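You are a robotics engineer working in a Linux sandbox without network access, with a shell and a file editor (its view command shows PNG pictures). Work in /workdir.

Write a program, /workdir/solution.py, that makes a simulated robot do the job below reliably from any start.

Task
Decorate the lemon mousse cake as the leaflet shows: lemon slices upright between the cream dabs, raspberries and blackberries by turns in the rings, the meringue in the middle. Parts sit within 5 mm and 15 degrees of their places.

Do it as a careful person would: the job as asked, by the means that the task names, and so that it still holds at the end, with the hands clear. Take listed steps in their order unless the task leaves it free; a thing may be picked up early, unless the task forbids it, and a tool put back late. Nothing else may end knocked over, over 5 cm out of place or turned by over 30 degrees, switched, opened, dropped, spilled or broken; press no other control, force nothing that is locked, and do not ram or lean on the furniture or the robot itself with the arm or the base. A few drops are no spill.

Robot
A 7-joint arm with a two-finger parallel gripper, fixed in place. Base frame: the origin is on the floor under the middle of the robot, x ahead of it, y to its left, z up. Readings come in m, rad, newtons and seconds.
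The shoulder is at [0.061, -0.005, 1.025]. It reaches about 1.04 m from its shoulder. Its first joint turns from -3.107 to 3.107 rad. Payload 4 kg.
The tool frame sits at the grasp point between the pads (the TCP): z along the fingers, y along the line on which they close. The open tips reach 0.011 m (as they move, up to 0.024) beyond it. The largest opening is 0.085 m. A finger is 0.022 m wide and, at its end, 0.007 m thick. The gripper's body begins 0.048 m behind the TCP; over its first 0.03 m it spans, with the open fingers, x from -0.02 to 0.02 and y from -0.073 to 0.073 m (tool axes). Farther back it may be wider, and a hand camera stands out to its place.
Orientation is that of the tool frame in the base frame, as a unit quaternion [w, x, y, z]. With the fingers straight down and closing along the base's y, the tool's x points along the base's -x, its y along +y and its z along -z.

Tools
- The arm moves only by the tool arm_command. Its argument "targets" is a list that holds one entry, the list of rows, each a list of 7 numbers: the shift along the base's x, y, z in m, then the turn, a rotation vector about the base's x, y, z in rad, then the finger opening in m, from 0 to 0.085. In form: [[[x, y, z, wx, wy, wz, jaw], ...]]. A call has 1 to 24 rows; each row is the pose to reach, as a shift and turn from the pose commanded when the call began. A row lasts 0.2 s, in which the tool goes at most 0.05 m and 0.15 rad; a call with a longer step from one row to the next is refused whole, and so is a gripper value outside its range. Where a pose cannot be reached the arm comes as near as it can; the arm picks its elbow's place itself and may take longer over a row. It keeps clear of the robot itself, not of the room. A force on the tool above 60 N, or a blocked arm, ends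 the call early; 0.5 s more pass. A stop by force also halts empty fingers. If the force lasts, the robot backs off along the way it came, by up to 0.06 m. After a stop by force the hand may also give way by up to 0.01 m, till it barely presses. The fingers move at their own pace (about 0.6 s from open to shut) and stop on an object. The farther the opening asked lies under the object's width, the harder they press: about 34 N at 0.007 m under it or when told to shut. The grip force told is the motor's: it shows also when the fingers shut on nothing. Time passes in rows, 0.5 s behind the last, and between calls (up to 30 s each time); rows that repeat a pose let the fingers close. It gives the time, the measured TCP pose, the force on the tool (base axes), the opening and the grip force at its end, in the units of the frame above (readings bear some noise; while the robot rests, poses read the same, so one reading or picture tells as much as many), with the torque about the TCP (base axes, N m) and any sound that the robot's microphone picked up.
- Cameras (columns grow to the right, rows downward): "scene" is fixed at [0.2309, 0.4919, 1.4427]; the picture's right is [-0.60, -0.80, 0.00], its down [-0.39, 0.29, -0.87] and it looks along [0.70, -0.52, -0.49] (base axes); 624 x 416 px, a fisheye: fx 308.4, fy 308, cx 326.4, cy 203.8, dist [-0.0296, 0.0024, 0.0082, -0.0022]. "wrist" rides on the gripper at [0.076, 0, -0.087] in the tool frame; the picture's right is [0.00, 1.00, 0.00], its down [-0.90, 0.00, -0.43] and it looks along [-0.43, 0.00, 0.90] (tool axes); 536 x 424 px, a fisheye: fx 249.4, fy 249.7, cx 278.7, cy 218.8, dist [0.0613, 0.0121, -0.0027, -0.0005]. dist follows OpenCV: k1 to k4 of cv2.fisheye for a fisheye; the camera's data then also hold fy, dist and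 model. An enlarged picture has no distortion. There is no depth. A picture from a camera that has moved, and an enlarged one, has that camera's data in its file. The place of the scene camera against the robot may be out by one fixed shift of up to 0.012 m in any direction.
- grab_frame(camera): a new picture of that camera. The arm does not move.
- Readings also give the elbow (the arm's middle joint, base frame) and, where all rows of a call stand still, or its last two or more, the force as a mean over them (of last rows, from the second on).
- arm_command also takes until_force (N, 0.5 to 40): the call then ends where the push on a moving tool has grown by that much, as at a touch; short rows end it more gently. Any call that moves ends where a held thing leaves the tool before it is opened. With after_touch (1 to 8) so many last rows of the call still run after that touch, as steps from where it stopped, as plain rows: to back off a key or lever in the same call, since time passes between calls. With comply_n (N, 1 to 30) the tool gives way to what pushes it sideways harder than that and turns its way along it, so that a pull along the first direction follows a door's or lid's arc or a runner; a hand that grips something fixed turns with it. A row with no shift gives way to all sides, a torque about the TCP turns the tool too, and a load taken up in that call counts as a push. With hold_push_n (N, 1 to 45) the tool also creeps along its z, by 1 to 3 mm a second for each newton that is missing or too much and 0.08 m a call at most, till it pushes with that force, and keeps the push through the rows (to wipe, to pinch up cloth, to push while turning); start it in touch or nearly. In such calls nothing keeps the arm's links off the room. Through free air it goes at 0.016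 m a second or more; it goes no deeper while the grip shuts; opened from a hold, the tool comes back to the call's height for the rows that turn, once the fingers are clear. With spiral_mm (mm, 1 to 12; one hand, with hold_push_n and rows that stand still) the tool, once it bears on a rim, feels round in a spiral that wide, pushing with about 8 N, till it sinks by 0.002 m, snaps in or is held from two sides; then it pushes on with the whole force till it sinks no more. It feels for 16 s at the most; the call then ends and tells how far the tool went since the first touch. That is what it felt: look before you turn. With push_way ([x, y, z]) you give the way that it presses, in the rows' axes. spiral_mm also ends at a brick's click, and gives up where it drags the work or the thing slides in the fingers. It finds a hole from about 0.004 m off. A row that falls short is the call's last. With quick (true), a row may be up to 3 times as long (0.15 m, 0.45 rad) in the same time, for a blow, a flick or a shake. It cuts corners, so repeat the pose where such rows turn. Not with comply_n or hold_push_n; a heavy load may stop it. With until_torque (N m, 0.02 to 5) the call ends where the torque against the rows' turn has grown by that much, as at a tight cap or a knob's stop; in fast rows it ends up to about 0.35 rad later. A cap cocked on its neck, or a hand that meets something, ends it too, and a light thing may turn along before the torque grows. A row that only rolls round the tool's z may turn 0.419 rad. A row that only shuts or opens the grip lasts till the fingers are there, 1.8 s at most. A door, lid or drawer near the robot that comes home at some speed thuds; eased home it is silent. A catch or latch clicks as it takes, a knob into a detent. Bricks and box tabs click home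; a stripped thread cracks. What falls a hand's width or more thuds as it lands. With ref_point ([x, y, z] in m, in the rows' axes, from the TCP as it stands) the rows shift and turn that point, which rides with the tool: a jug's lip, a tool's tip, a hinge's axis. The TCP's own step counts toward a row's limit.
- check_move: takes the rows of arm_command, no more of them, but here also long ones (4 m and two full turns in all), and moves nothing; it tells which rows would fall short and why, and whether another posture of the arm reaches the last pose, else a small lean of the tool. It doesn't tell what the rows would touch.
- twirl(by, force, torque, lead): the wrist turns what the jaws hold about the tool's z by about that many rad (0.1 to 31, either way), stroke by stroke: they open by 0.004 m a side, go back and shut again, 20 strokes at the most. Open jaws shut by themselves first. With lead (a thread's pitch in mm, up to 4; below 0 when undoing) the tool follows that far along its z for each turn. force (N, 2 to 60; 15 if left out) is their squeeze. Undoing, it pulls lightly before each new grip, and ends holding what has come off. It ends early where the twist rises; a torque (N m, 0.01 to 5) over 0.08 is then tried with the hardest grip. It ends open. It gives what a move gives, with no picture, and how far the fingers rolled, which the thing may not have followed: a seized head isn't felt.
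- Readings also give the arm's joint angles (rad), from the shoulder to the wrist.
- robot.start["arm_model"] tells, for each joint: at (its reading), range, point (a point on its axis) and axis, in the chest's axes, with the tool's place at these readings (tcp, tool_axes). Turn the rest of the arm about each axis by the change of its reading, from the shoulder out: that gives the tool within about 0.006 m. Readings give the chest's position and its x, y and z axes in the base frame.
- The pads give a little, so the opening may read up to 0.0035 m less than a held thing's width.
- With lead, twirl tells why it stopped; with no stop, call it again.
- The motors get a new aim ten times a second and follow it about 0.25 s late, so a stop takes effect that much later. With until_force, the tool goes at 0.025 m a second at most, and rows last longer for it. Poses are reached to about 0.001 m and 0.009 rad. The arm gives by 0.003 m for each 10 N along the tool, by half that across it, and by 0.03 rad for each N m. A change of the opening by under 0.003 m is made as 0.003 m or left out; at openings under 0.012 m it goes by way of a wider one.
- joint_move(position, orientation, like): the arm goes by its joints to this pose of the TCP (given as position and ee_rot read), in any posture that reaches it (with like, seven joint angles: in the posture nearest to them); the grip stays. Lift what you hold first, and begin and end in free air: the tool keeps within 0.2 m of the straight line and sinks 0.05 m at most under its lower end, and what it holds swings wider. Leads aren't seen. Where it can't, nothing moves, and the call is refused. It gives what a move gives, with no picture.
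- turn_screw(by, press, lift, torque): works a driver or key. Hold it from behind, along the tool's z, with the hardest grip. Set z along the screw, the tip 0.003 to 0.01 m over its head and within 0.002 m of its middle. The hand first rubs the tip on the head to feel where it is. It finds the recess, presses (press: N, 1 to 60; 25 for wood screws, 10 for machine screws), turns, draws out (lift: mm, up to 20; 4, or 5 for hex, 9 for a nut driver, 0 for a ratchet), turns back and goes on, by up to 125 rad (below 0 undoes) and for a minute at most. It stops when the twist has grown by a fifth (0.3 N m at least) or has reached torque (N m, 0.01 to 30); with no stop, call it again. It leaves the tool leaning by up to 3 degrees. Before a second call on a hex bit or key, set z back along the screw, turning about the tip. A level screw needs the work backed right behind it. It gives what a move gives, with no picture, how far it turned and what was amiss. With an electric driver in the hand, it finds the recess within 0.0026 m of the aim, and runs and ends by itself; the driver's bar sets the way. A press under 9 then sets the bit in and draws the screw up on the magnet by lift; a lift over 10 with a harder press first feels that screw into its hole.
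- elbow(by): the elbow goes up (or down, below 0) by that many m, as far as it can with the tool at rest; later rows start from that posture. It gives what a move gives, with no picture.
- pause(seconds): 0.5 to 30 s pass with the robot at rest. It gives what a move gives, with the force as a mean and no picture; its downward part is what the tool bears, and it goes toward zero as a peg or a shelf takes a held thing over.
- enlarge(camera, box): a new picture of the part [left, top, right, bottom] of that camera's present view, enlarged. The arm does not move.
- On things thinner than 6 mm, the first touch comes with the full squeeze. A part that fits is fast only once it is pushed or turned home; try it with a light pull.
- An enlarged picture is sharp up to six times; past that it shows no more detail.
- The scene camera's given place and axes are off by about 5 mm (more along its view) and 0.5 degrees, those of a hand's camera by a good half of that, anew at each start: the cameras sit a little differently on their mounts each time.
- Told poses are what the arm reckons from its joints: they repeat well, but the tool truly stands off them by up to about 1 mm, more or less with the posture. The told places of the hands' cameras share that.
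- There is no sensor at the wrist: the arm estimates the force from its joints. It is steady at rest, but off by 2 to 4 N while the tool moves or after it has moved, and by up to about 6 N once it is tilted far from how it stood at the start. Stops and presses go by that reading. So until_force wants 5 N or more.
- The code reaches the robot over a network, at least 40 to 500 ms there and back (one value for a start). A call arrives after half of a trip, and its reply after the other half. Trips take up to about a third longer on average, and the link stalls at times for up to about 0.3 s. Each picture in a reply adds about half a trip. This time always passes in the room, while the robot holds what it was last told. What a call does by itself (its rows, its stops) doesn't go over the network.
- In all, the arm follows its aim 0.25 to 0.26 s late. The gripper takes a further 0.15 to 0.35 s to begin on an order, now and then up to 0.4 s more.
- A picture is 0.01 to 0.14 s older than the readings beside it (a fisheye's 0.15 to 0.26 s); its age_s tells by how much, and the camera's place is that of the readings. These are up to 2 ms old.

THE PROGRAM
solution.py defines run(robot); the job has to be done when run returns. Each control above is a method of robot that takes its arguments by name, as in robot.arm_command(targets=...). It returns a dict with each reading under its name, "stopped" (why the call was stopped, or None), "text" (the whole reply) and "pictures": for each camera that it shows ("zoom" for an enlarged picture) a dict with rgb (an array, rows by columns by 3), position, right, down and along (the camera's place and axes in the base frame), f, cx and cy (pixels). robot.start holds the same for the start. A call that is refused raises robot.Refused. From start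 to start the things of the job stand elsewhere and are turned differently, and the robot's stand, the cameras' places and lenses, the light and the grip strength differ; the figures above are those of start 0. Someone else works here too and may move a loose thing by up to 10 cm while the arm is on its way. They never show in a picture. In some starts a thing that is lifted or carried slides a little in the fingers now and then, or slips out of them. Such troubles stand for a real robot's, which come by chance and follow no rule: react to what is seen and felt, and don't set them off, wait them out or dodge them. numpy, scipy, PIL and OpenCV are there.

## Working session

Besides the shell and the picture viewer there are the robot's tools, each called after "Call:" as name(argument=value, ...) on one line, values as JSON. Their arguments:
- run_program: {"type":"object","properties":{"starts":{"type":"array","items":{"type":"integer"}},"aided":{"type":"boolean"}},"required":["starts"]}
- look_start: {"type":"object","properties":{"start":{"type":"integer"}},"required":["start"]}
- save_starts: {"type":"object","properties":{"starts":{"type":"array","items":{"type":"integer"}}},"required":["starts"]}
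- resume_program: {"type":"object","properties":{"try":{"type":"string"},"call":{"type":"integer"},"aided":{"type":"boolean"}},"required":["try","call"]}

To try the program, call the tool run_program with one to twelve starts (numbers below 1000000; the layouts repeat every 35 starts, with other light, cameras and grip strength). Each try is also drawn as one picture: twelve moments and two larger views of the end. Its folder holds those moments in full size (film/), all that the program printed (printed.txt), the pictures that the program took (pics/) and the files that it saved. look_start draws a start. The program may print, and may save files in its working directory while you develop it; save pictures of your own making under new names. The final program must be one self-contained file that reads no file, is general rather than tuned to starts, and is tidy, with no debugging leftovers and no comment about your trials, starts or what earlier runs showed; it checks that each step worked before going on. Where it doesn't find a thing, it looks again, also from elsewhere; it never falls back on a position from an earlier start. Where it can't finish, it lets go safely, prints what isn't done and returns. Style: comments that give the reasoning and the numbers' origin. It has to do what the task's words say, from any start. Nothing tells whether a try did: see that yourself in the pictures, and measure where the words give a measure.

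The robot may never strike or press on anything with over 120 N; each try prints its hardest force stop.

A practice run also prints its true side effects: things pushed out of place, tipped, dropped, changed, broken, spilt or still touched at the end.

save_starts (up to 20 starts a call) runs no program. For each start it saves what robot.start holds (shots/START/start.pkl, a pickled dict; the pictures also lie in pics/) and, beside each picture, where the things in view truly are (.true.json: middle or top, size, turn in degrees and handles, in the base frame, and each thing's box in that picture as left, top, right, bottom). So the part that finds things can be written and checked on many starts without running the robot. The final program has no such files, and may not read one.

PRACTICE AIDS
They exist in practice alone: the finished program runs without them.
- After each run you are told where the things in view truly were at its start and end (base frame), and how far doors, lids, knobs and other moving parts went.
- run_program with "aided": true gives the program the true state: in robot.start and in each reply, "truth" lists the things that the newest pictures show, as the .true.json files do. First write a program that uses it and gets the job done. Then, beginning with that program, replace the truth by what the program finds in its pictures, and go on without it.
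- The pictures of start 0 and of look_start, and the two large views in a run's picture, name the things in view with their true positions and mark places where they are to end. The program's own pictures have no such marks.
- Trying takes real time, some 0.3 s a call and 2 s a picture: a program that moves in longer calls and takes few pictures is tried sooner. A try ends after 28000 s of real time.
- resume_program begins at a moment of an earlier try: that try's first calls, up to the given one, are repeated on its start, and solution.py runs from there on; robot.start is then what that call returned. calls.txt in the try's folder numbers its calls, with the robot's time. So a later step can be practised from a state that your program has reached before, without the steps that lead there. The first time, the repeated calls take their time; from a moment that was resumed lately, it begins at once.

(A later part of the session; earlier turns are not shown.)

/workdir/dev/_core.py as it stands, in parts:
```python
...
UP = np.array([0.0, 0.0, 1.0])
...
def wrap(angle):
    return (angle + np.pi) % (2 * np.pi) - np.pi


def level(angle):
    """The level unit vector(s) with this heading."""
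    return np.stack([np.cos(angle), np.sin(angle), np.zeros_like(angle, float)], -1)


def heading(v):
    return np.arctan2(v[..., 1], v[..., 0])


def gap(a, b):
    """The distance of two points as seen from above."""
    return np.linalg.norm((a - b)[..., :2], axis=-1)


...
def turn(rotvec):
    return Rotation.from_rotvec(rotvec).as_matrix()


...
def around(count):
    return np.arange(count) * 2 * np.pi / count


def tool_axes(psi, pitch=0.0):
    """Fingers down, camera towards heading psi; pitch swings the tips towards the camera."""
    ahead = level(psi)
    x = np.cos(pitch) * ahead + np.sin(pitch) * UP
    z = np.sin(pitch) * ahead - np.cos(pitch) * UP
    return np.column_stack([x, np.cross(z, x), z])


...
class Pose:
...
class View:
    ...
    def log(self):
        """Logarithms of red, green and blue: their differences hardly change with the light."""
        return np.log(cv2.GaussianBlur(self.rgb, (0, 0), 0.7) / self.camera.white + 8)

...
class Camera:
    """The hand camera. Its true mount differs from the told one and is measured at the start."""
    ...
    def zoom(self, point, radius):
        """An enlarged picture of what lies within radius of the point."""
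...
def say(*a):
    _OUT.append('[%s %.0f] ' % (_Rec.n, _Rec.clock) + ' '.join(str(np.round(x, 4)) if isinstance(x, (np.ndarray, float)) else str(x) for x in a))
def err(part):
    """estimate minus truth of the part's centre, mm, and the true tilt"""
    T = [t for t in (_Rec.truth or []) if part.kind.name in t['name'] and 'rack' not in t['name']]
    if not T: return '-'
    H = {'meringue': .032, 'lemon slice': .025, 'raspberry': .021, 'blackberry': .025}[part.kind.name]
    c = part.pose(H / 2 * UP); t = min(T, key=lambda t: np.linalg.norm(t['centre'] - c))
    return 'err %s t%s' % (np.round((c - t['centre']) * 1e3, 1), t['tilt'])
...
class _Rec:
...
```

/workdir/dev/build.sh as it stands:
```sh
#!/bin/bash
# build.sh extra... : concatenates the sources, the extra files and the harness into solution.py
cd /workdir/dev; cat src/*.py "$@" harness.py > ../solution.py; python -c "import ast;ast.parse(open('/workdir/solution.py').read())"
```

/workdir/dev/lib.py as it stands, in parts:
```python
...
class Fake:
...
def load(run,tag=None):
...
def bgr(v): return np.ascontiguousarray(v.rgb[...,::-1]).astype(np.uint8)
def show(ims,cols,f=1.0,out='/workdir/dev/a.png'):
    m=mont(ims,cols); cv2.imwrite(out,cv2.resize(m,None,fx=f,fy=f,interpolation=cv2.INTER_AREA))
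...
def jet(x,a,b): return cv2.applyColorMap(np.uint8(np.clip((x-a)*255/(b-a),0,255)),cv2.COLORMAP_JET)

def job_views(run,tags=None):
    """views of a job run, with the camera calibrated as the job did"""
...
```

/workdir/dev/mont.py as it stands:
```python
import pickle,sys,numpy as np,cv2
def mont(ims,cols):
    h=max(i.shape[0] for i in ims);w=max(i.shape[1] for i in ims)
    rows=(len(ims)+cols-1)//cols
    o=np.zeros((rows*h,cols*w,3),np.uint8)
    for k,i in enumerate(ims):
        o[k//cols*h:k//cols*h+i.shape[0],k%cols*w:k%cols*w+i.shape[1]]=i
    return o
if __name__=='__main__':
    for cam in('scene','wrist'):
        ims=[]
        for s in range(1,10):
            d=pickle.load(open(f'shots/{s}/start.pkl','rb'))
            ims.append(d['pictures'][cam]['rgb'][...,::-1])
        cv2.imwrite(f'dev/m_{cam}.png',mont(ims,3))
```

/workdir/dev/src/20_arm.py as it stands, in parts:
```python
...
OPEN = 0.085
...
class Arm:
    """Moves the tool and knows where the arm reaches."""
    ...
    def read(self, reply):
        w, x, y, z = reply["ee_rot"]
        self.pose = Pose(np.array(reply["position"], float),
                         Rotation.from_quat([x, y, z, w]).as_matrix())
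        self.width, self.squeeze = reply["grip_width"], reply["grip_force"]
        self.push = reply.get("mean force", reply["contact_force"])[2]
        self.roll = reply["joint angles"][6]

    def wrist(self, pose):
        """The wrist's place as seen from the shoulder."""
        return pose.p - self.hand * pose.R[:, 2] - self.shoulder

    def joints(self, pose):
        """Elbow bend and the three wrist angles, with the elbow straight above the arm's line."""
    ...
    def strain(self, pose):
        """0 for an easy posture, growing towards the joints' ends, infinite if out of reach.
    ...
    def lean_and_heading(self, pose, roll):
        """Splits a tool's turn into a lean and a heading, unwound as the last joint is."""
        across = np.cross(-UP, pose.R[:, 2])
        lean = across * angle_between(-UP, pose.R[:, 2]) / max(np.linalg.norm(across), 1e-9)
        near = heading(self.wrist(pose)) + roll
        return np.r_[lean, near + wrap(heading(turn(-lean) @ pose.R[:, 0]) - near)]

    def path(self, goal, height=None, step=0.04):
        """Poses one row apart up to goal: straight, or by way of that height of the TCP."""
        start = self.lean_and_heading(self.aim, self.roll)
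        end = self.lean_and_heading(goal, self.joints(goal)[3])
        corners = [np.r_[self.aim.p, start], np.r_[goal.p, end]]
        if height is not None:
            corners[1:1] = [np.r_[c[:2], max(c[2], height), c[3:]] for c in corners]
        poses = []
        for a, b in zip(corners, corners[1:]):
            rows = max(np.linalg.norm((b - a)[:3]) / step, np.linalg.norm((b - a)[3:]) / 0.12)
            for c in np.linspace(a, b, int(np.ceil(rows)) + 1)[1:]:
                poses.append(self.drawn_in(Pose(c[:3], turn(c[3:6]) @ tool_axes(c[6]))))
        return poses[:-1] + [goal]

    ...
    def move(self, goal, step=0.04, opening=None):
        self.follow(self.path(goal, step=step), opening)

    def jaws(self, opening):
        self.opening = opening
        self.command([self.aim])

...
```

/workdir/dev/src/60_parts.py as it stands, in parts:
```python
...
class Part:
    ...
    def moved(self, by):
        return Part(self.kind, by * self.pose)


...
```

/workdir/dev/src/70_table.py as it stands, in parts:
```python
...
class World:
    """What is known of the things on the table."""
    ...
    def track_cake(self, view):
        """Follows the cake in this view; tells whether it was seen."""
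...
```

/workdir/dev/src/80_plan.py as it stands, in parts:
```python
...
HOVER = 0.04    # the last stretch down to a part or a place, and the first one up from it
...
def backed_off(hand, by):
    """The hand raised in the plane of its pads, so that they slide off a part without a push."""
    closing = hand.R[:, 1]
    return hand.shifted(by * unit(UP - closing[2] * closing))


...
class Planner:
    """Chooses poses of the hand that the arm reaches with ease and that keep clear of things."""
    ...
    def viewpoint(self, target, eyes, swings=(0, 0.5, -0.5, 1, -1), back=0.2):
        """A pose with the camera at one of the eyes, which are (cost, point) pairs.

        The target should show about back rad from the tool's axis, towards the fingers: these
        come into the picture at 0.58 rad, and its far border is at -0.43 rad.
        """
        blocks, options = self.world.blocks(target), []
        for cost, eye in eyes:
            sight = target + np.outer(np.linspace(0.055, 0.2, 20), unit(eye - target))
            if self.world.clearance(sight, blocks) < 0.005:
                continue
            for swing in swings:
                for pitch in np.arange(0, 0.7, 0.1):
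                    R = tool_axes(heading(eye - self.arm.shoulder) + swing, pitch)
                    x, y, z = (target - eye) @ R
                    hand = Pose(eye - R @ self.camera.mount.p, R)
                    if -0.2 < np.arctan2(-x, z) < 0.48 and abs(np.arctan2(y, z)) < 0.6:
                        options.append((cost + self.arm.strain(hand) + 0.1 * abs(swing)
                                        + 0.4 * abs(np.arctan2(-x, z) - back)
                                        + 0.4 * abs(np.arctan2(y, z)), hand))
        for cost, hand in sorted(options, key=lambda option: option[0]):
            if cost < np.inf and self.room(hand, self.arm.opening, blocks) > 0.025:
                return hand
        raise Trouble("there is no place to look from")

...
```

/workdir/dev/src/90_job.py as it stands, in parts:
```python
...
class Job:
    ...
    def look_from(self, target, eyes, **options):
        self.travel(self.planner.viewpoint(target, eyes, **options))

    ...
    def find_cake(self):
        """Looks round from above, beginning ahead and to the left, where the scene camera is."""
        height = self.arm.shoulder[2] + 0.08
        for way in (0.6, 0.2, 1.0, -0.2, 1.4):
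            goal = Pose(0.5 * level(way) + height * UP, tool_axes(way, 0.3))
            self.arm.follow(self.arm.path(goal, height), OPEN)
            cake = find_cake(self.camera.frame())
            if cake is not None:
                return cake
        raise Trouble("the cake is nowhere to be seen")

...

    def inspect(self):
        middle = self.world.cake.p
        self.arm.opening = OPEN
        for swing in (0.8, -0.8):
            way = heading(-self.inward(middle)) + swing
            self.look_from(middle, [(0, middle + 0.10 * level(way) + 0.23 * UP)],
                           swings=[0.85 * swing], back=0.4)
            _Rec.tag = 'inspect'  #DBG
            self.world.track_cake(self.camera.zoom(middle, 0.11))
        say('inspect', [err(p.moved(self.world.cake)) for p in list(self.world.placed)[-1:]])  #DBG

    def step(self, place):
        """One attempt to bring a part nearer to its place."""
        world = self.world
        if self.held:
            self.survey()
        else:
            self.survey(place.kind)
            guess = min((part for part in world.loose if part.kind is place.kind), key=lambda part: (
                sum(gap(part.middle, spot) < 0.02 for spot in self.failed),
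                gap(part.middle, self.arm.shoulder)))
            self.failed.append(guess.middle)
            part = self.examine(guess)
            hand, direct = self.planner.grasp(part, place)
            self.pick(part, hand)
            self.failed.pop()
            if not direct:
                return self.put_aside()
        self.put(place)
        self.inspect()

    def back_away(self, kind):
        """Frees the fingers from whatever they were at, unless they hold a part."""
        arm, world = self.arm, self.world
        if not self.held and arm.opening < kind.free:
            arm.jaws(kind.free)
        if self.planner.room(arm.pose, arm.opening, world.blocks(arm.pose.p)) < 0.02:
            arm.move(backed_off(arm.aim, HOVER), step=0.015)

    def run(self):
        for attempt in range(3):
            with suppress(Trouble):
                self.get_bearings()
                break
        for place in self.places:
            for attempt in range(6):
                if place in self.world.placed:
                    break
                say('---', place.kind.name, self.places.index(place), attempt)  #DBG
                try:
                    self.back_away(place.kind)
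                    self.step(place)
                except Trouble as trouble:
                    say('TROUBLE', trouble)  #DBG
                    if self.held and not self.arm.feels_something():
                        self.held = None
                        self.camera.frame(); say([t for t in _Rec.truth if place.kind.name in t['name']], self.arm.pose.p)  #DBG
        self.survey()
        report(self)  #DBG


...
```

```bash
cd /workdir/dev && python - <<'E'
from lib import *
L=pickle.load(open('/workdir/runs/017_start8/log.pkl','rb'))
r=Fake(); r.start=L[0]['reply']; arm=Arm(r)
print(arm.shoulder, arm.upper_arm, arm.forearm, arm.hand)
print(r.start['arm_model']['range'])
for e in L[1:]:
    rep=e['reply']
    if e['call']=='arm_command':
        a=arm.pose
        rows=np.array(e['kw']['targets'][0]); 
        print(e['n'],len(rows),rep['stopped'], rep['position'], rep['joint angles'])
        for row in rows[::3].tolist()+[rows[-1].tolist()]:
            q=Pose(a.p+row[:3],turn(row[3:6])@a.R); print('   ',q.p,np.round(arm.joints(q),2),round(np.linalg.norm(arm.wrist(q)),3))
        print(rep['text'][:900])
        arm.read(rep)
E
```

```text
[0.0641 0.0033 1.0249] 0.4208659168904035 0.31436477219943076 0.3095005492725336
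[[-3.05433, 3.05433], [-2.19911, 2.19911], [-3.05433, 3.05433], [0.03491, 2.53073], [-3.05433, 3.05433], [-2.04204, 2.04204], [-3.05433, 3.05433]]
1 24 None [0.4171, 0.2569, 1.1046] [2.723, -0.197, 1.943, 1.618, 0.239, 1.189, 0.023]
    [ 0.4591 -0.0001  1.0783] [ 1.52  0.    1.42 -3.13] 0.537
    [0.4549 0.0256 1.1049] [1.48 0.01 1.47 2.87] 0.547
    [0.4485 0.0641 1.1049] [1.52 0.03 1.42 2.44] 0.537
    [0.4422 0.1026 1.1049] [1.56 0.04 1.37 2.  ] 0.529
    [0.4359 0.1411 1.1049] [1.58 0.04 1.32 1.56] 0.523
    [0.4296 0.1796 1.1049] [1.6  0.04 1.27 1.11] 0.518
    [0.4232 0.2181 1.1049] [1.61 0.02 1.22 0.66] 0.516
    [0.4169 0.2566 1.1049] [1.61 0.01 1.17 0.2 ] 0.516
    [0.4169 0.2566 1.1049] [1.61 0.01 1.17 0.2 ] 0.516
clock: 5.5
position: [0.4171, 0.2569, 1.1046]
ee_rot: [-0.025, 0.907, 0.4, 0.133]
contact_force: [1.0, -0.8, 1.1]
mean force: [0.82, -0.59, 1.32]
ft_torque: [0.19, 0.01, 0.02]
grip_width: 0.0853
grip_force: 0.1
joint angles: [2.723, -0.197, 1.943, 1.618, 0.239, 1.189, 0.023]
elbow: [0.1361, -0.018, 1.4392]
joints allow a turn about the tool's z of: [3.142, -3.84]
chest position: [-0.0001, -0.0, 1.0249]
chest axes: [[1.0, 0.0, 0.0], [0.0, 1.0, 0.0], [0.0, 0.0, 1.0]]
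2 4 None [0.4123, 0.2823, 1.1049] [2.843, -0.199, 1.997, 1.614, 0.269, 1.161, -0.284]
    [0.4149 0.2697 1.1047] [1.61 0.02 1.15 0.05] 0.517
    [0.4128 0.2825 1.1047] [ 1.6   0.03  1.14 -0.1 ] 0.517
    [0.4128 0.2825 1.1047] [ 1.6   0.03  1.14 -0.1 ] 0.517
clock: 7.0
position: [0.4123, 0.2823, 1.1049]
ee_rot: [-0.041, 0.945, 0.292, 0.143]
contact_force: [1.1, -0.9, 1.0]
mean force: [0.83, -0.88, 1.07]
ft_torque: [0.24, 0.14, 0.03]
grip_width: 0.0853
grip_force: 0.1
joint angles: [2.843, -0.199, 1.997, 1.614, 0.269, 1.161, -0.284]
elbow: [0.1379, -0.009, 1.4379]
joints allow a turn about the tool's z of: [2.793, -4.189]
chest position: [-0.0001, -0.0, 1.0249]
chest axes: [[1.0, 0.0, 0.0], [0.0, 1.0, 0.0], [0.0, 0.0, 1.0]]
4 15 None [0.5193, 0.342, 1.0165] [3.061, -0.979, 1.607, 1.237, 0.923, 1.513, 0.298]
    [0.426  0.2901 1.0934] [1.57 0.   1.13 0.04] 0.525
    [0.4672 0.3133 1.0589] [1.45 0.09 1.15 0.48] 0.554
    [0.5083 0.3366 1.0244] [1.29 0.17 1.21 0.9 ] 0.591
    [0.5494 0.3599 0.99  ] [1.07 0.24 1.32 1.29] 0.635
    [0.5906 0.3832 0.9555] [0.76 0.3  1.48 1.64] 0.684
    [0.5906 0.3832 0.9555] [0.76 0.3  1.48 1.64] 0.684
clock: 9.9
position: [0.5193, 0.342, 1.0165]
ee_rot: [-0.079, 0.729, 0.675, 0.079]
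contact_force: [0.7, 1.0, 1.3]
ft_torque: [-0.17, 0.05, -0.08]
grip_width: 0.0853
grip_force: 0.1
joint angles: [3.061, -0.979, 1.607, 1.237, 0.923, 1.513, 0.298]
elbow: [0.4061, -0.0162, 1.2651]
out of reach, approached as far as the arm can: row 8 (row 8: joint 1 at its end (1 is at the shoulder); short by 0.005 m and 0.035 rad)
joints allow a turn about the tool's z of: [3.316, -2.793]
chest position: [-0.0001, -0.0, 1.0249]
chest axes: [[1.0, 0.0, 0.0], [0.0, 1.0, 0.0], [0.0, 0.0, 1.0]]
```

```bash
cd /workdir/dev && python - <<'E'
from lib import *
for d in sorted(glob.glob('/workdir/shots/*/start.pkl'),key=lambda s:int(s.split('/')[-2])):
    s=pickle.load(open(d,'rb')); r=Fake(); r.start=s; a=Arm(r)
    print(d.split('/')[-2],np.array(s['position']),np.array(s['joint angles']),np.round(a.joints(a.pose),2))
E
python - <<'E'
import glob,pickle,numpy as np
np.set_printoptions(precision=2,suppress=True,linewidth=170)
for r in sorted(glob.glob('/workdir/runs/01[4-7]*')):
    L=pickle.load(open(r+'/log.pkl','rb'))
    J=np.array([e['reply']['joint angles'] for e in L if 'joint angles' in e['reply']])
    print(r[14:],J.min(0),J.max(0))
E
```

```text
0 [ 0.4878 -0.0616  1.0691] [ 0.229  0.307  0.525  1.449 -0.154  1.424 -2.845] [ 1.44  0.    1.41 -3.01]
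1 [0.1508 0.3442 1.0957] [ 1.304  0.105 -0.007  1.587  0.002  1.45   1.831] [1.59 0.   1.45 1.81]
2 [ 0.5096 -0.1189  1.0244] [ 0.244  0.456  0.789  1.457 -0.325  1.361 -2.581] [ 1.45  0.    1.31 -2.89]
3 [0.3114 0.3384 1.0473] [ 0.916  0.278 -0.014  1.525  0.003  1.337  2.21 ] [1.53 0.   1.34 2.2 ]
4 [0.0596 0.4652 1.0398] [ 1.562  0.384 -0.009  1.398  0.003  1.36   1.571] [1.4  0.   1.36 1.56]
5 [ 0.4392 -0.1415  1.0663] [ 0.049  0.241  0.532  1.543 -0.124  1.391 -2.648] [ 1.54  0.    1.38 -2.79]
6 [0.1303 0.4407 1.0546] [ 1.356  0.335 -0.077  1.422  0.024  1.384  1.71 ] [1.42 0.   1.38 1.72]
7 [0.3511 0.2963 1.0194] [ 0.766  0.284 -0.033  1.611  0.01   1.248  2.342] [1.61 0.   1.25 2.34]
8 [ 0.4591 -0.0001  1.0518] [ 2.236 -0.838  1.339  1.609  0.819  1.717  2.292] [ 1.59  0.    1.33 -3.13]
9 [0.3354 0.3143 1.0869] [ 0.791  0.255 -0.077  1.429  0.017  1.456  2.279] [1.43 0.   1.46 2.28]
10 [0.3062 0.3048 1.1181] [ 0.878  0.185 -0.012  1.421  0.002  1.536  2.251] [1.42 0.   1.53 2.24]
11 [ 0.5247 -0.0825  1.0366] [ 0.318  0.466  0.791  1.401 -0.328  1.407 -2.669] [ 1.39  0.    1.35 -2.98]
12 [0.4545 0.073  1.0558] [-0.585  0.426 -1.131  1.543  0.389  1.417  2.573] [1.56 0.   1.35 2.95]
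13 [ 0.4592 -0.0088  1.1051] [ 2.206 -0.716  1.382  1.464  0.719  1.777  2.435] [ 1.45  0.    1.5  -3.11]
14 [0.0423 0.4577 1.0522] [ 1.651  0.358  0.066  1.395 -0.023  1.388  1.555] [1.39 0.   1.39 1.52]
15 [0.4472 0.1066 1.1125] [-0.525  0.449 -1.262  1.381  0.428  1.611  2.454] [1.39 0.   1.53 2.86]
16 [0.5244 0.1421 1.0857] [-0.12   0.518 -0.756  1.176  0.347  1.573  2.576] [1.19 0.   1.53 2.84]
17 [0.1719 0.4265 1.031 ] [ 1.258  0.335 -0.075  1.501  0.026  1.307  1.806] [1.5  0.   1.31 1.82]
18 [0.4359 0.175  1.117 ] [-0.019  0.302 -0.644  1.335  0.178  1.564  2.538] [1.34 0.   1.55 2.69]
19 [0.4352 0.3259 1.0782] [ 0.698  0.449 -0.024  1.175  0.01   1.517  2.421] [1.17 0.   1.52 2.41]
20 [0.0908 0.3651 1.1113] [ 1.457  0.127 -0.03   1.513  0.003  1.503  1.655] [1.51 0.   1.5  1.64]
21 [0.4225 0.1822 1.1205] [ 0.03   0.267 -0.593  1.354  0.148  1.562  2.532] [1.36 0.   1.55 2.66]
22 [ 0.5057 -0.0576  1.0359] [ 0.272  0.375  0.592  1.478 -0.211  1.353 -2.81 ] [ 1.47  0.    1.33 -3.02]
23 [0.2126 0.4159 1.0732] [ 1.251  0.316  0.049  1.389 -0.016  1.436  1.939] [1.39 0.   1.44 1.91]
24 [ 0.4419 -0.1275  1.0865] [ 0.003  0.22   0.424  1.492 -0.091  1.449 -2.719] [ 1.49  0.    1.44 -2.83]
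25 [0.3045 0.29   1.114 ] [ 0.859  0.157 -0.009  1.468  0.002  1.518  2.274] [1.47 0.   1.52 2.26]
26 [0.4674 0.2767 1.0723] [ 0.471  0.452 -0.209  1.201  0.091  1.497  2.475] [1.2  0.   1.5  2.53]
27 [0.147  0.4357 1.056 ] [ 1.312  0.33  -0.084  1.426  0.028  1.386  1.745] [1.43 0.   1.39 1.76]
28 [0.3104 0.3429 1.0724] [ 0.929  0.274 -0.012  1.45   0.003  1.417  2.201] [1.45 0.   1.42 2.19]
29 [ 0.4601 -0.0088  1.0621] [ 2.196 -0.768  1.395  1.583  0.759  1.682  2.381] [ 1.57  0.    1.36 -3.11]
30 [0.2989 0.3495 1.0746] [ 0.96   0.271 -0.01   1.447  0.002  1.422  2.173] [1.45 0.   1.42 2.16]
31 [0.3001 0.3164 1.0858] [ 0.916  0.204 -0.002  1.497  0.     1.438  2.224] [1.5  0.   1.44 2.21]
32 [0.4417 0.3196 1.0782] [ 0.649  0.454 -0.075  1.169  0.031  1.518  2.421] [1.17 0.   1.52 2.43]
33 [0.442  0.1809 1.0683] [-0.124  0.377 -0.827  1.445  0.276  1.44   2.436] [1.46 0.   1.41 2.69]
34 [0.4859 0.2436 1.0776] [ 0.288  0.464 -0.393  1.189  0.173  1.52   2.489] [1.19 0.   1.51 2.61]
014_start0 [ 0.19  0.1  -0.51  0.29 -0.18  0.76 -2.85] [1.11 1.21 0.53 1.58 0.07 2.05 1.49]
014_start1 [ 0.26  0.1  -0.01  0.12 -0.62  0.79 -1.27] [1.3  1.21 0.93 1.6  0.   2.02 1.83]
014_start17 [ 0.49  0.11 -0.07  0.23 -0.55  0.85 -1.29] [1.35 1.19 0.9  1.6  0.03 2.05 1.81]
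014_start4 [ 0.41  0.1  -0.01  0.28 -0.69  0.9  -1.18] [1.56 1.27 1.09 1.61 0.   2.05 1.81]
015_start0 [-0.18  0.1  -0.62  0.54 -0.63  0.6  -2.85] [1.52 1.47 1.09 2.22 0.51 1.45 1.49]
015_start1 [-0.43  0.1  -0.92  0.3  -0.61  0.64 -1.5 ] [1.65 1.38 0.92 1.96 0.33 1.59 1.83]
016_start10 [ 0.09  0.12 -0.26  0.45 -0.8   0.68 -1.79] [1.59 1.56 1.19 2.08 0.02 1.82 2.25]
016_start17 [ 0.17  0.11 -0.27  0.5  -1.38  0.67 -1.84] [1.54 1.46 0.92 2.07 0.09 1.54 1.81]
016_start2 [-0.46  0.1  -0.33  0.71 -0.72  0.67 -2.58] [1.24 1.43 0.85 2.19 0.69 1.36 1.73]
016_start25 [-0.35  0.11 -0.01  0.47 -0.96  0.69 -1.74] [1.56 1.54 1.36 2.21 0.   1.72 2.27]
016_start4 [-0.41  0.1  -1.43  0.42 -0.68  0.73 -2.08] [1.67 1.43 1.09 2.14 0.94 1.77 1.8 ]
016_start9 [-0.6   0.11 -0.95  0.42 -0.81  0.21 -1.72] [1.68 1.24 0.75 1.9  0.62 1.58 2.28]
017_start11 [-1.04  0.12 -1.49  0.71 -0.41  0.64 -2.67] [1.68 1.18 0.79 2.14 0.9  1.55 1.64]
017_start5 [-1.29 -0.22 -1.55  0.78 -0.72  0.67 -2.65] [1.7  1.14 0.6  2.26 0.79 1.44 1.91]
017_start6 [-1.18  0.07 -1.56  1.   -0.94  0.61 -2.1 ] [1.7  1.11 1.35 2.14 0.98 1.52 2.16]
017_start8 [ 2.24 -0.98  1.34  1.24  0.24  1.16 -0.28] [ 3.06 -0.2   2.    1.62  0.92  1.72  2.29]
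```

```bash
cd /workdir/dev && python - <<'E'
from lib import *
for run in ('017_start5','017_start11'):
  L=pickle.load(open(f'/workdir/runs/{run}/log.pkl','rb'))
  r=Fake(); r.start=L[0]['reply']; arm=Arm(r)
  for i,e in enumerate(L[1:],1):
    rep=e['reply']
    if e['call']=='arm_command':
        arm.read(rep); J=np.array(rep['joint angles'])
        a,b,w=arm.upper_arm,arm.forearm,arm.wrist(arm.pose); el=arm.joints(arm.pose)[0]
        q2=np.arctan2(np.hypot(*w[:2]),w[2])-np.arctan2(b*np.sin(el),a+b*np.cos(el))
        if J[1]<0.13 or abs(J[2])>1.2: print(run,e['n'],L[min(i+1,len(L)-1)]['tag'],arm.pose.p,np.round(J,2),'q2 planar %.2f'%q2)
E
grep -h "DROP\|TROUBLE" ../runs/017_start*/out.txt | cut -c1-200
```

```text
017_start5 1  [0.422  0.1369 1.105 ] [ 0.36  0.04  0.05  1.65 -0.06  1.26 -0.98] q2 planar 0.04
017_start5 2  [0.4125 0.2825 1.1049] [ 0.53  0.13 -0.18  1.58  0.06  1.14 -0.13] q2 planar 0.12
017_start5 12 survey [0.4385 0.1845 1.1204] [ 0.63  0.1   0.21  1.53 -0.03  1.31  0.04] q2 planar 0.11
017_start5 28 survey [0.4391 0.1855 1.12  ] [ 0.66  0.11  0.24  1.53 -0.04  1.31  0.05] q2 planar 0.11
017_start5 38 survey [0.438  0.1837 1.1209] [ 0.91  0.1   0.52  1.54 -0.07  1.31  0.09] q2 planar 0.11
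017_start5 59 A lemon slice [0.4049 0.1952 0.987 ] [-0.12  0.13 -0.69  2.01  0.14  0.74 -0.12] q2 planar 0.09
017_start5 61 B lemon slice [0.3093 0.1407 0.9873] [-0.26 -0.22 -0.59  2.26 -0.26  0.78  0.35] q2 planar -0.18
017_start5 86 B lemon slice [0.3074 0.1531 0.9307] [-0.85  0.29 -1.47  2.26  0.29  0.7   0.36] q2 planar 0.03
017_start5 92 B lemon slice [0.3168 0.2711 0.9137] [-0.5   0.93 -1.55  2.11  0.76  0.79  0.51] q2 planar 0.31
017_start5 111 B lemon slice [0.3999 0.1545 0.9818] [-0.41  0.09 -0.87  2.08  0.11  0.71 -0.08] q2 planar 0.04
017_start5 136 B lemon slice [0.3608 0.2172 0.8955] [-0.57  0.75 -1.34  2.1   0.6   0.7   0.67] q2 planar 0.33
017_start5 142 B lemon slice [0.2897 0.3254 0.9147] [-0.3   0.95 -1.53  2.05  0.79  0.81  0.48] q2 planar 0.35
017_start5 197 B raspberry [ 0.4905 -0.0668  0.9033] [-1.29  0.88 -1.34  1.95  0.64  0.73  0.65] q2 planar 0.42
017_start5 217 B raspberry [0.3602 0.0686 0.9854] [-0.5  -0.14 -0.6   2.22 -0.18  0.74  0.25] q2 planar -0.13
017_start5 243 B raspberry [0.5782 0.0509 0.8974] [-0.91  0.96 -1.2   1.74  0.51  0.68  0.82] q2 planar 0.58
017_start11 1  [0.4551 0.1451 1.1047] [ 0.54  0.12  0.27  1.56 -0.1   1.28 -1.06] q2 planar 0.12
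017_start11 2  [0.4128 0.2825 1.1046] [ 0.69  0.12 -0.    1.59  0.04  1.13 -0.1 ] q2 planar 0.12
017_start11 92 B lemon slice [0.347  0.3059 0.9095] [-0.36  0.84 -1.35  1.99  0.59  0.71  0.7 ] q2 planar 0.39
017_start11 142 B lemon slice [0.3605 0.2959 0.9094] [-0.41  0.97 -1.49  1.98  0.8   0.82  0.5 ] q2 planar 0.39
017_start11 172 B lemon slice [0.3082 0.35   0.9095] [-0.22  0.99 -1.49  1.96  0.81  0.84  0.49] q2 planar 0.41
017_start11 191 B lemon slice [0.3505 0.34   0.8972] [-0.26  1.02 -1.45  1.92  0.84  0.83  0.49] q2 planar 0.46
017_start11 193 survey [0.4379 0.2378 1.1168] [-0.29  0.39 -1.25  1.44  0.44  1.38 -0.36] q2 planar 0.17
017_start11 197 B raspberry [0.5453 0.0334 0.8973] [-1.04  1.08 -1.42  1.85  0.81  0.77  0.56] q2 planar 0.53
017_start11 217 B raspberry [0.3829 0.1457 0.9791] [-0.92  0.17 -1.46  2.12  0.29  0.72 -0.26] q2 planar -0.00
017_start11 219 survey [0.439  0.238  1.1162] [-0.27  0.38 -1.22  1.43  0.43  1.39 -0.36] q2 planar 0.18
017_start11 223 B raspberry [0.6115 0.0302 0.8983] [-0.92  1.12 -1.37  1.63  0.78  0.84  0.63] q2 planar 0.63
017_start11 243 B raspberry [0.5577 0.1054 0.8951] [-0.86  1.11 -1.41  1.78  0.82  0.8   0.56] q2 planar 0.57
017_start11 245 survey [0.4384 0.2379 1.1168] [-0.3   0.41 -1.28  1.44  0.46  1.4  -0.39] q2 planar 0.17
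[29 52] DROP meringue 2 13 [([0.75, 0.091, 0.764], 0, 0.301)]
[54 99] DROP lemon slice 6 9 [([0.322, 0.362, 0.742], 90, 0.223)]
[79 139] DROP lemon slice 2 10 [([0.414, 0.38, 0.742], 90, 0.145)]
[104 184] DROP lemon slice 9 18 [([0.423, 0.379, 0.757], 174, 0.137)]
[129 224] DROP lemon slice 2 13 [([0.363, 0.445, 0.76], 0, 0.224)]
[159 274] DROP lemon slice 8 10 [([0.538, 0.372, 0.827], 95, 0.068)]
[184 316] DROP lemon slice 9 11 [([0.407, 0.474, 0.752], 0, 0.214)]
[210 364] DROP raspberry 12 17 [([0.539, 0.23, 0.828], 87, 0.074)]
[236 404] DROP raspberry 4 6 [([0.634, 0.222, 0.751], 0, 0.127)]
[29 56] DROP meringue 8 12 [([0.63, 0.141, 0.754], 141, 0.13)]
[54 105] DROP lemon slice 7 8 [([0.462, 0.23, 0.83], 58, 0.081)]
[79 145] DROP lemon slice 6 11 [([0.441, 0.272, 0.768], 0, 0.107)]
[104 190] DROP lemon slice 12 14 [([0.555, 0.239, 0.825], 83, 0.013)]
[129 230] DROP lemon slice 5 14 [([0.423, 0.362, 0.742], 90, 0.173)]
[159 282] DROP lemon slice 11 12 [([0.552, 0.308, 0.841], 0, 0.071)]
[184 323] DROP lemon slice 6 12 [([0.385, 0.412, 0.749], 103, 0.235)]
[210 368] DROP raspberry 6 8 [([0.519, 0.142, 0.829], 0, 0.099)]
[236 410] DROP raspberry 5 7 [([0.658, 0.165, 0.75], 90, 0.137)]
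[29 50] DROP meringue 3 12 [([0.629, 0.155, 0.759], 124, 0.263)]
[59 96] DROP lemon slice 6 8 [([0.323, 0.382, 0.742], 90, 0.151)]
[84 135] DROP lemon slice 1 11 [([0.29, 0.487, 0.76], 0, 0.219)]
[109 181] DROP lemon slice 8 13 [([0.423, 0.424, 0.825], 90, 0.076)]
[134 224] DROP lemon slice 6 12 [([0.38, 0.465, 0.752], 0, 0.135)]
[164 272] DROP lemon slice 7 9 [([0.434, 0.561, 0.742], 90, 0.197)]
[189 312] DROP lemon slice 2 11 [([0.26, 0.518, 0.756], 62, 0.261)]
[215 354] DROP raspberry 7 9 [([0.489, 0.165, 0.75], 123, 0.203)]
[241 394] DROP raspberry 1 10 [([0.598, 0.218, 0.759], 0, 0.195)]
```

```bash
cd /workdir/dev && python - <<'E'
from lib import *
cam,V,cake=job_views('017_start5',['inspect'])
print([(v.n,v.rgb.shape) for v in V])
ims=[]
for v in V[10:12]:
    ims.append(bgr(v)); 
for v in V[10:12]:
    ims.append(jet(v.yellow,0,1))
show(ims,2,1.0)
print([ (t['name'],t['centre'],t['tilt']) for t in V[11].truth if 'slice' in t['name']])
E
```

```text
[(31, (536, 536, 3)), (33, (536, 536, 3)), (56, (536, 536, 3)), (58, (536, 536, 3)), (81, (536, 536, 3)), (83, (536, 536, 3)), (106, (536, 536, 3)), (108, (536, 536, 3)), (131, (536, 536, 3)), (133, (536, 536, 3)), (161, (536, 536, 3)), (163, (536, 536, 3)), (186, (536, 536, 3)), (188, (536, 536, 3)), (212, (536, 536, 3)), (214, (536, 536, 3)), (238, (536, 536, 3)), (240, (536, 536, 3))]
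[('lemon slice', [0.462, 0.23, 0.83], 58), ('lemon slice', [0.441, 0.272, 0.768], 0), ('lemon slice', [0.555, 0.239, 0.825], 83), ('lemon slice', [0.423, 0.362, 0.742], 90), ('lemon slice', [0.552, 0.308, 0.841], 0), ('lemon slice', [0.27, 0.498, 0.76], 0)]
```

View /workdir/dev/a.png

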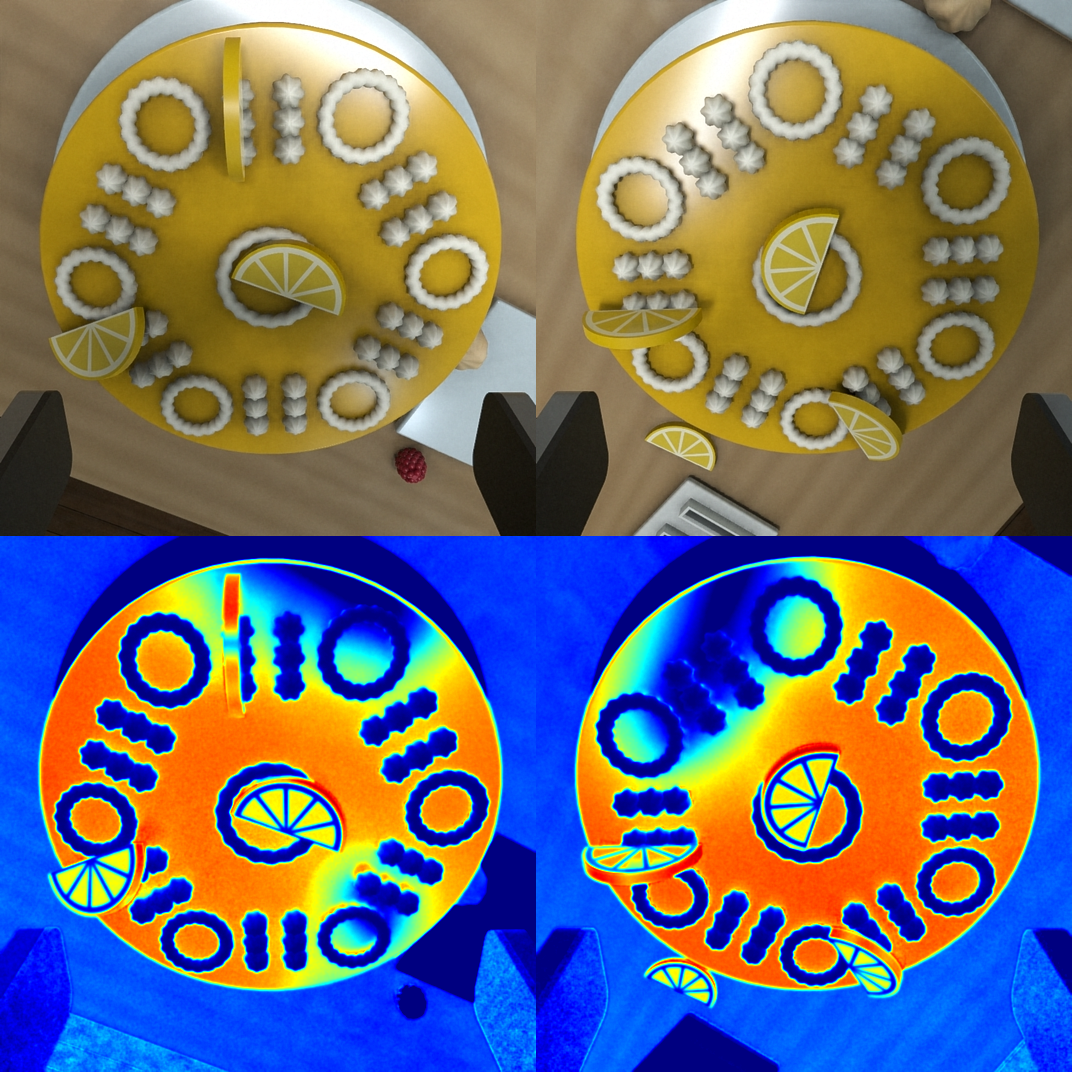

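```bash
cd /workdir/dev && python - <<'E'
import re
p='src/20_arm.py'; s=open(p).read()
s=s.replace('''        self.roll = reply["joint angles"][6]
''','''        self.angles = reply["joint angles"]
''')
s=s.replace("self.lean_and_heading(self.aim, self.roll)","self.lean_and_heading(self.aim, self.angles[6])")
s=s.replace('''    def jaws(self, opening):''','''    def untangle(self):
        """If the shoulder is turned round backwards, the first joint soon meets its end.

        Then the arm rises and changes to the posture that the reach above is reckoned for.
        """
        way = heading(self.wrist(self.pose))
        if self.angles[1] < 0 and abs(wrap(self.angles[0] - way)) > 1.5:
            height = max(self.shoulder[2] + 0.1, self.aim.p[2])
            self.move(Pose(np.r_[self.aim.p[:2], height], self.aim.R))
            goal = Pose(0.53 * level(way) + height * UP, tool_axes(way))
            elbow, _, bend, roll = self.joints(goal)
            x, y, z, w = Rotation.from_matrix(goal.R).as_quat().tolist()
            with suppress(self.robot.Refused):
                self.read(self.robot.joint_move(
                    position=goal.p.tolist(), orientation=[w, x, y, z],
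                    like=[float(angle) for angle in (way, 0.4, 0, elbow, 0, bend, roll)]))
                self.aim = self.pose

    def jaws(self, opening):''')
open(p,'w').write(s)
p='src/90_job.py'; s=open(p).read()
s=s.replace('''        height = self.arm.shoulder[2] + 0.08
''','''        self.arm.untangle()
        height = self.arm.shoulder[2] + 0.08
''')
a=s.index("    def inspect(self):"); b=s.index("    def step(self, place):")
s=s[:a]+'''    def inspect(self):
        cake = self.world.cake
        self.arm.opening = OPEN
        ways = level(around(6) + heading(cake.R[:, 0]))
        for _ in range(2):
            self.look_from(cake.p, [(0, cake.p + 0.13 * way + 0.21 * UP) for way in ways],
                           swings=np.arange(-2.4, 2.5, 0.3), back=0.4)
            _Rec.tag = 'inspect'  #DBG
            view = self.camera.zoom(cake.p, 0.11)
            self.world.track_cake(view)
            ways = ways[np.abs(ways @ level(heading(view.eye.p - cake.p))) < 0.8]
        say('inspect', [err(p.moved(self.world.cake)) for p in list(self.world.placed)[-1:]])  #DBG

'''+s[b:]
s=s.replace('''            arm.move(backed_off(arm.aim, HOVER), step=0.015)

    def run''','''            arm.move(backed_off(arm.aim, HOVER), step=0.015)
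        arm.untangle()

    def run''')
s=s.replace('''                    say('TROUBLE', trouble)  #DBG
''','''                    say('TROUBLE', trouble, 'at', self.arm.pose.p, _Rec.tag)  #DBG
''')
s=s.replace('''say([t for t in _Rec.truth if place.kind.name in t['name']], self.arm.pose.p)  #DBG''','''say('LOST', [(t['centre'], t['tilt']) for t in _Rec.truth if place.kind.name in t['name'] and 'rack' not in t['name']], self.arm.pose.p)  #DBG''')
open(p,'w').write(s)
E
./build.sh; python - <<'E'
import sys; sys.path.insert(0,'/workdir/dev')
from lib import *
import time
for n in range(35):
    s=pickle.load(open(f'/workdir/shots/{n}/start.pkl','rb')); r=Fake(); r.start=s; arm=Arm(r); cam=Camera(r,arm); arm.opening=OPEN
    import json
    T=json.load(open(glob.glob(f'/workdir/shots/{n}/**/*scene*.true.json',recursive=True)[0]))
    T=T if isinstance(T,list) else T.get('things',T)
    c=[t for t in T if 'mousse cake' in t['name']][0]
    cake=Pose(np.r_[c['centre'][:2],0.818],turn(np.radians(c['yaw'])*UP)); w=World(cake,arm.shoulder); P=Planner(arm,cam,w)
    ways = level(around(6) + heading(cake.R[:, 0])); out=[]; t=time.time()
    for _ in range(2):
        h=P.viewpoint(cake.p, [(0, cake.p + 0.13 * way + 0.21 * UP) for way in ways],swings=np.arange(-2.4, 2.5, 0.3), back=0.4)
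        eye=(h*cam.mount).p; d=level(heading(eye-cake.p)); ways = ways[np.abs(ways @ d) < 0.8]
        x,y,z=(cake.p-eye)@h.R
        out.append(np.round([wrap(heading(d)-heading(cake.p-arm.shoulder)),np.arctan2(-x,z),np.arctan2(y,z),arm.strain(h)],2))
    if n%3==0: print(n,round(gap(cake.p,arm.shoulder),2),out,round(time.time()-t,2))
E
```

```text
0 0.59 [array([-0.48,  0.44, -0.38,  0.02]), array([0.57, 0.42, 0.41, 0.02])] 0.08
3 0.63 [array([0.7 , 0.48, 0.33, 0.  ]), array([-1.39,  0.42, -0.55,  0.  ])] 0.08
6 0.55 [array([0.92, 0.42, 0.4 , 0.  ]), array([-1.17,  0.44, -0.49,  0.  ])] 0.08
9 0.62 [array([0.93, 0.42, 0.41, 0.  ]), array([-1.17,  0.43, -0.49,  0.  ])] 0.08
12 0.57 [array([-0.39,  0.47, -0.34,  0.02]), array([0.66, 0.39, 0.43, 0.02])] 0.08
15 0.6 [array([-0.44,  0.45, -0.36,  0.02]), array([0.61, 0.41, 0.42, 0.02])] 0.08
18 0.56 [array([0.49, 0.44, 0.38, 0.02]), array([-0.55,  0.42, -0.4 ,  0.02])] 0.09
21 0.6 [array([0.78, 0.46, 0.36, 0.  ]), array([-1.32,  0.4 , -0.43,  0.02])] 0.08
24 0.49 [array([-0.49,  0.44, -0.38,  0.02]), array([0.55, 0.43, 0.4 , 0.02])] 0.09
27 0.53 [array([0.42, 0.46, 0.35, 0.02]), array([-0.63,  0.4 , -0.42,  0.02])] 0.09
30 0.6 [array([-0.43,  0.46, -0.36,  0.02]), array([0.62, 0.4 , 0.42, 0.02])] 0.08
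33 0.61 [array([0.71, 0.47, 0.33, 0.  ]), array([-0.34,  0.48, -0.33,  0.02])] 0.09
```

```bash
cd /workdir/dev && sed -i 's/for pitch in np.arange(0, 0.7, 0.1):/for pitch in np.arange(-0.2, 0.7, 0.1):/' src/80_plan.py && ./build.sh && cat > t_insp.py <<'E'
from lib import *
import time, json
for n in range(35):
    s=pickle.load(open(f'/workdir/shots/{n}/start.pkl','rb')); r=Fake(); r.start=s; arm=Arm(r); cam=Camera(r,arm); arm.opening=OPEN
    T=json.load(open(glob.glob(f'/workdir/shots/{n}/**/*scene*.true.json',recursive=True)[0]))
    T=T if isinstance(T,list) else T.get('things',T)
    c=[t for t in T if 'mousse cake' in t['name']][0]
    cake=Pose(np.r_[c['centre'][:2],0.818],turn(np.radians(c['yaw'])*UP)); w=World(cake,arm.shoulder); P=Planner(arm,cam,w)
    ways = level(around(6) + heading(cake.R[:, 0])); out=[]; t=time.time()
    for _ in range(2):
        h=P.viewpoint(cake.p, [(0, cake.p + 0.13 * way + 0.21 * UP) for way in ways],swings=np.arange(-2.4, 2.5, 0.3), back=0.4)
        eye=(h*cam.mount).p; d=level(heading(eye-cake.p)); ways = ways[np.abs(ways @ d) < 0.8]
        x,y,z=(cake.p-eye)@h.R
        out.append(np.round([wrap(heading(d)-heading(cake.p-arm.shoulder)),np.arctan2(-x,z),np.arctan2(y,z),arm.strain(h)],2))
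    if n%4==0: print(n,round(gap(cake.p,arm.shoulder),2),out,round(time.time()-t,2))
E
python t_insp.py
```

```text
0 0.59 [array([-0.48,  0.45, -0.06,  0.02]), array([0.57, 0.45, 0.1 , 0.02])] 0.1
4 0.58 [array([0.47, 0.45, 0.05, 0.02]), array([-0.58,  0.45, -0.1 ,  0.02])] 0.1
8 0.65 [array([-1.27,  0.4 , -0.27,  0.03]), array([0.83, 0.44, 0.38, 0.03])] 0.09
12 0.57 [array([-0.39,  0.45, -0.01,  0.02]), array([0.66, 0.44, 0.14, 0.02])] 0.11
16 0.66 [array([1.49, 0.45, 0.06, 0.06]), array([-0.6 ,  0.47, -0.54,  0.04])] 0.1
20 0.59 [array([-0.4 ,  0.45, -0.02,  0.02]), array([0.65, 0.44, 0.14, 0.02])] 0.11
24 0.49 [array([-0.49,  0.35, -0.05,  0.02]), array([0.55, 0.35, 0.08, 0.02])] 0.12
28 0.58 [array([-0.47,  0.45, -0.05,  0.02]), array([0.58, 0.45, 0.1 , 0.02])] 0.11
32 0.65 [array([-1.3 ,  0.39, -0.28,  0.03]), array([0.8 , 0.45, 0.37, 0.07])] 0.1
```

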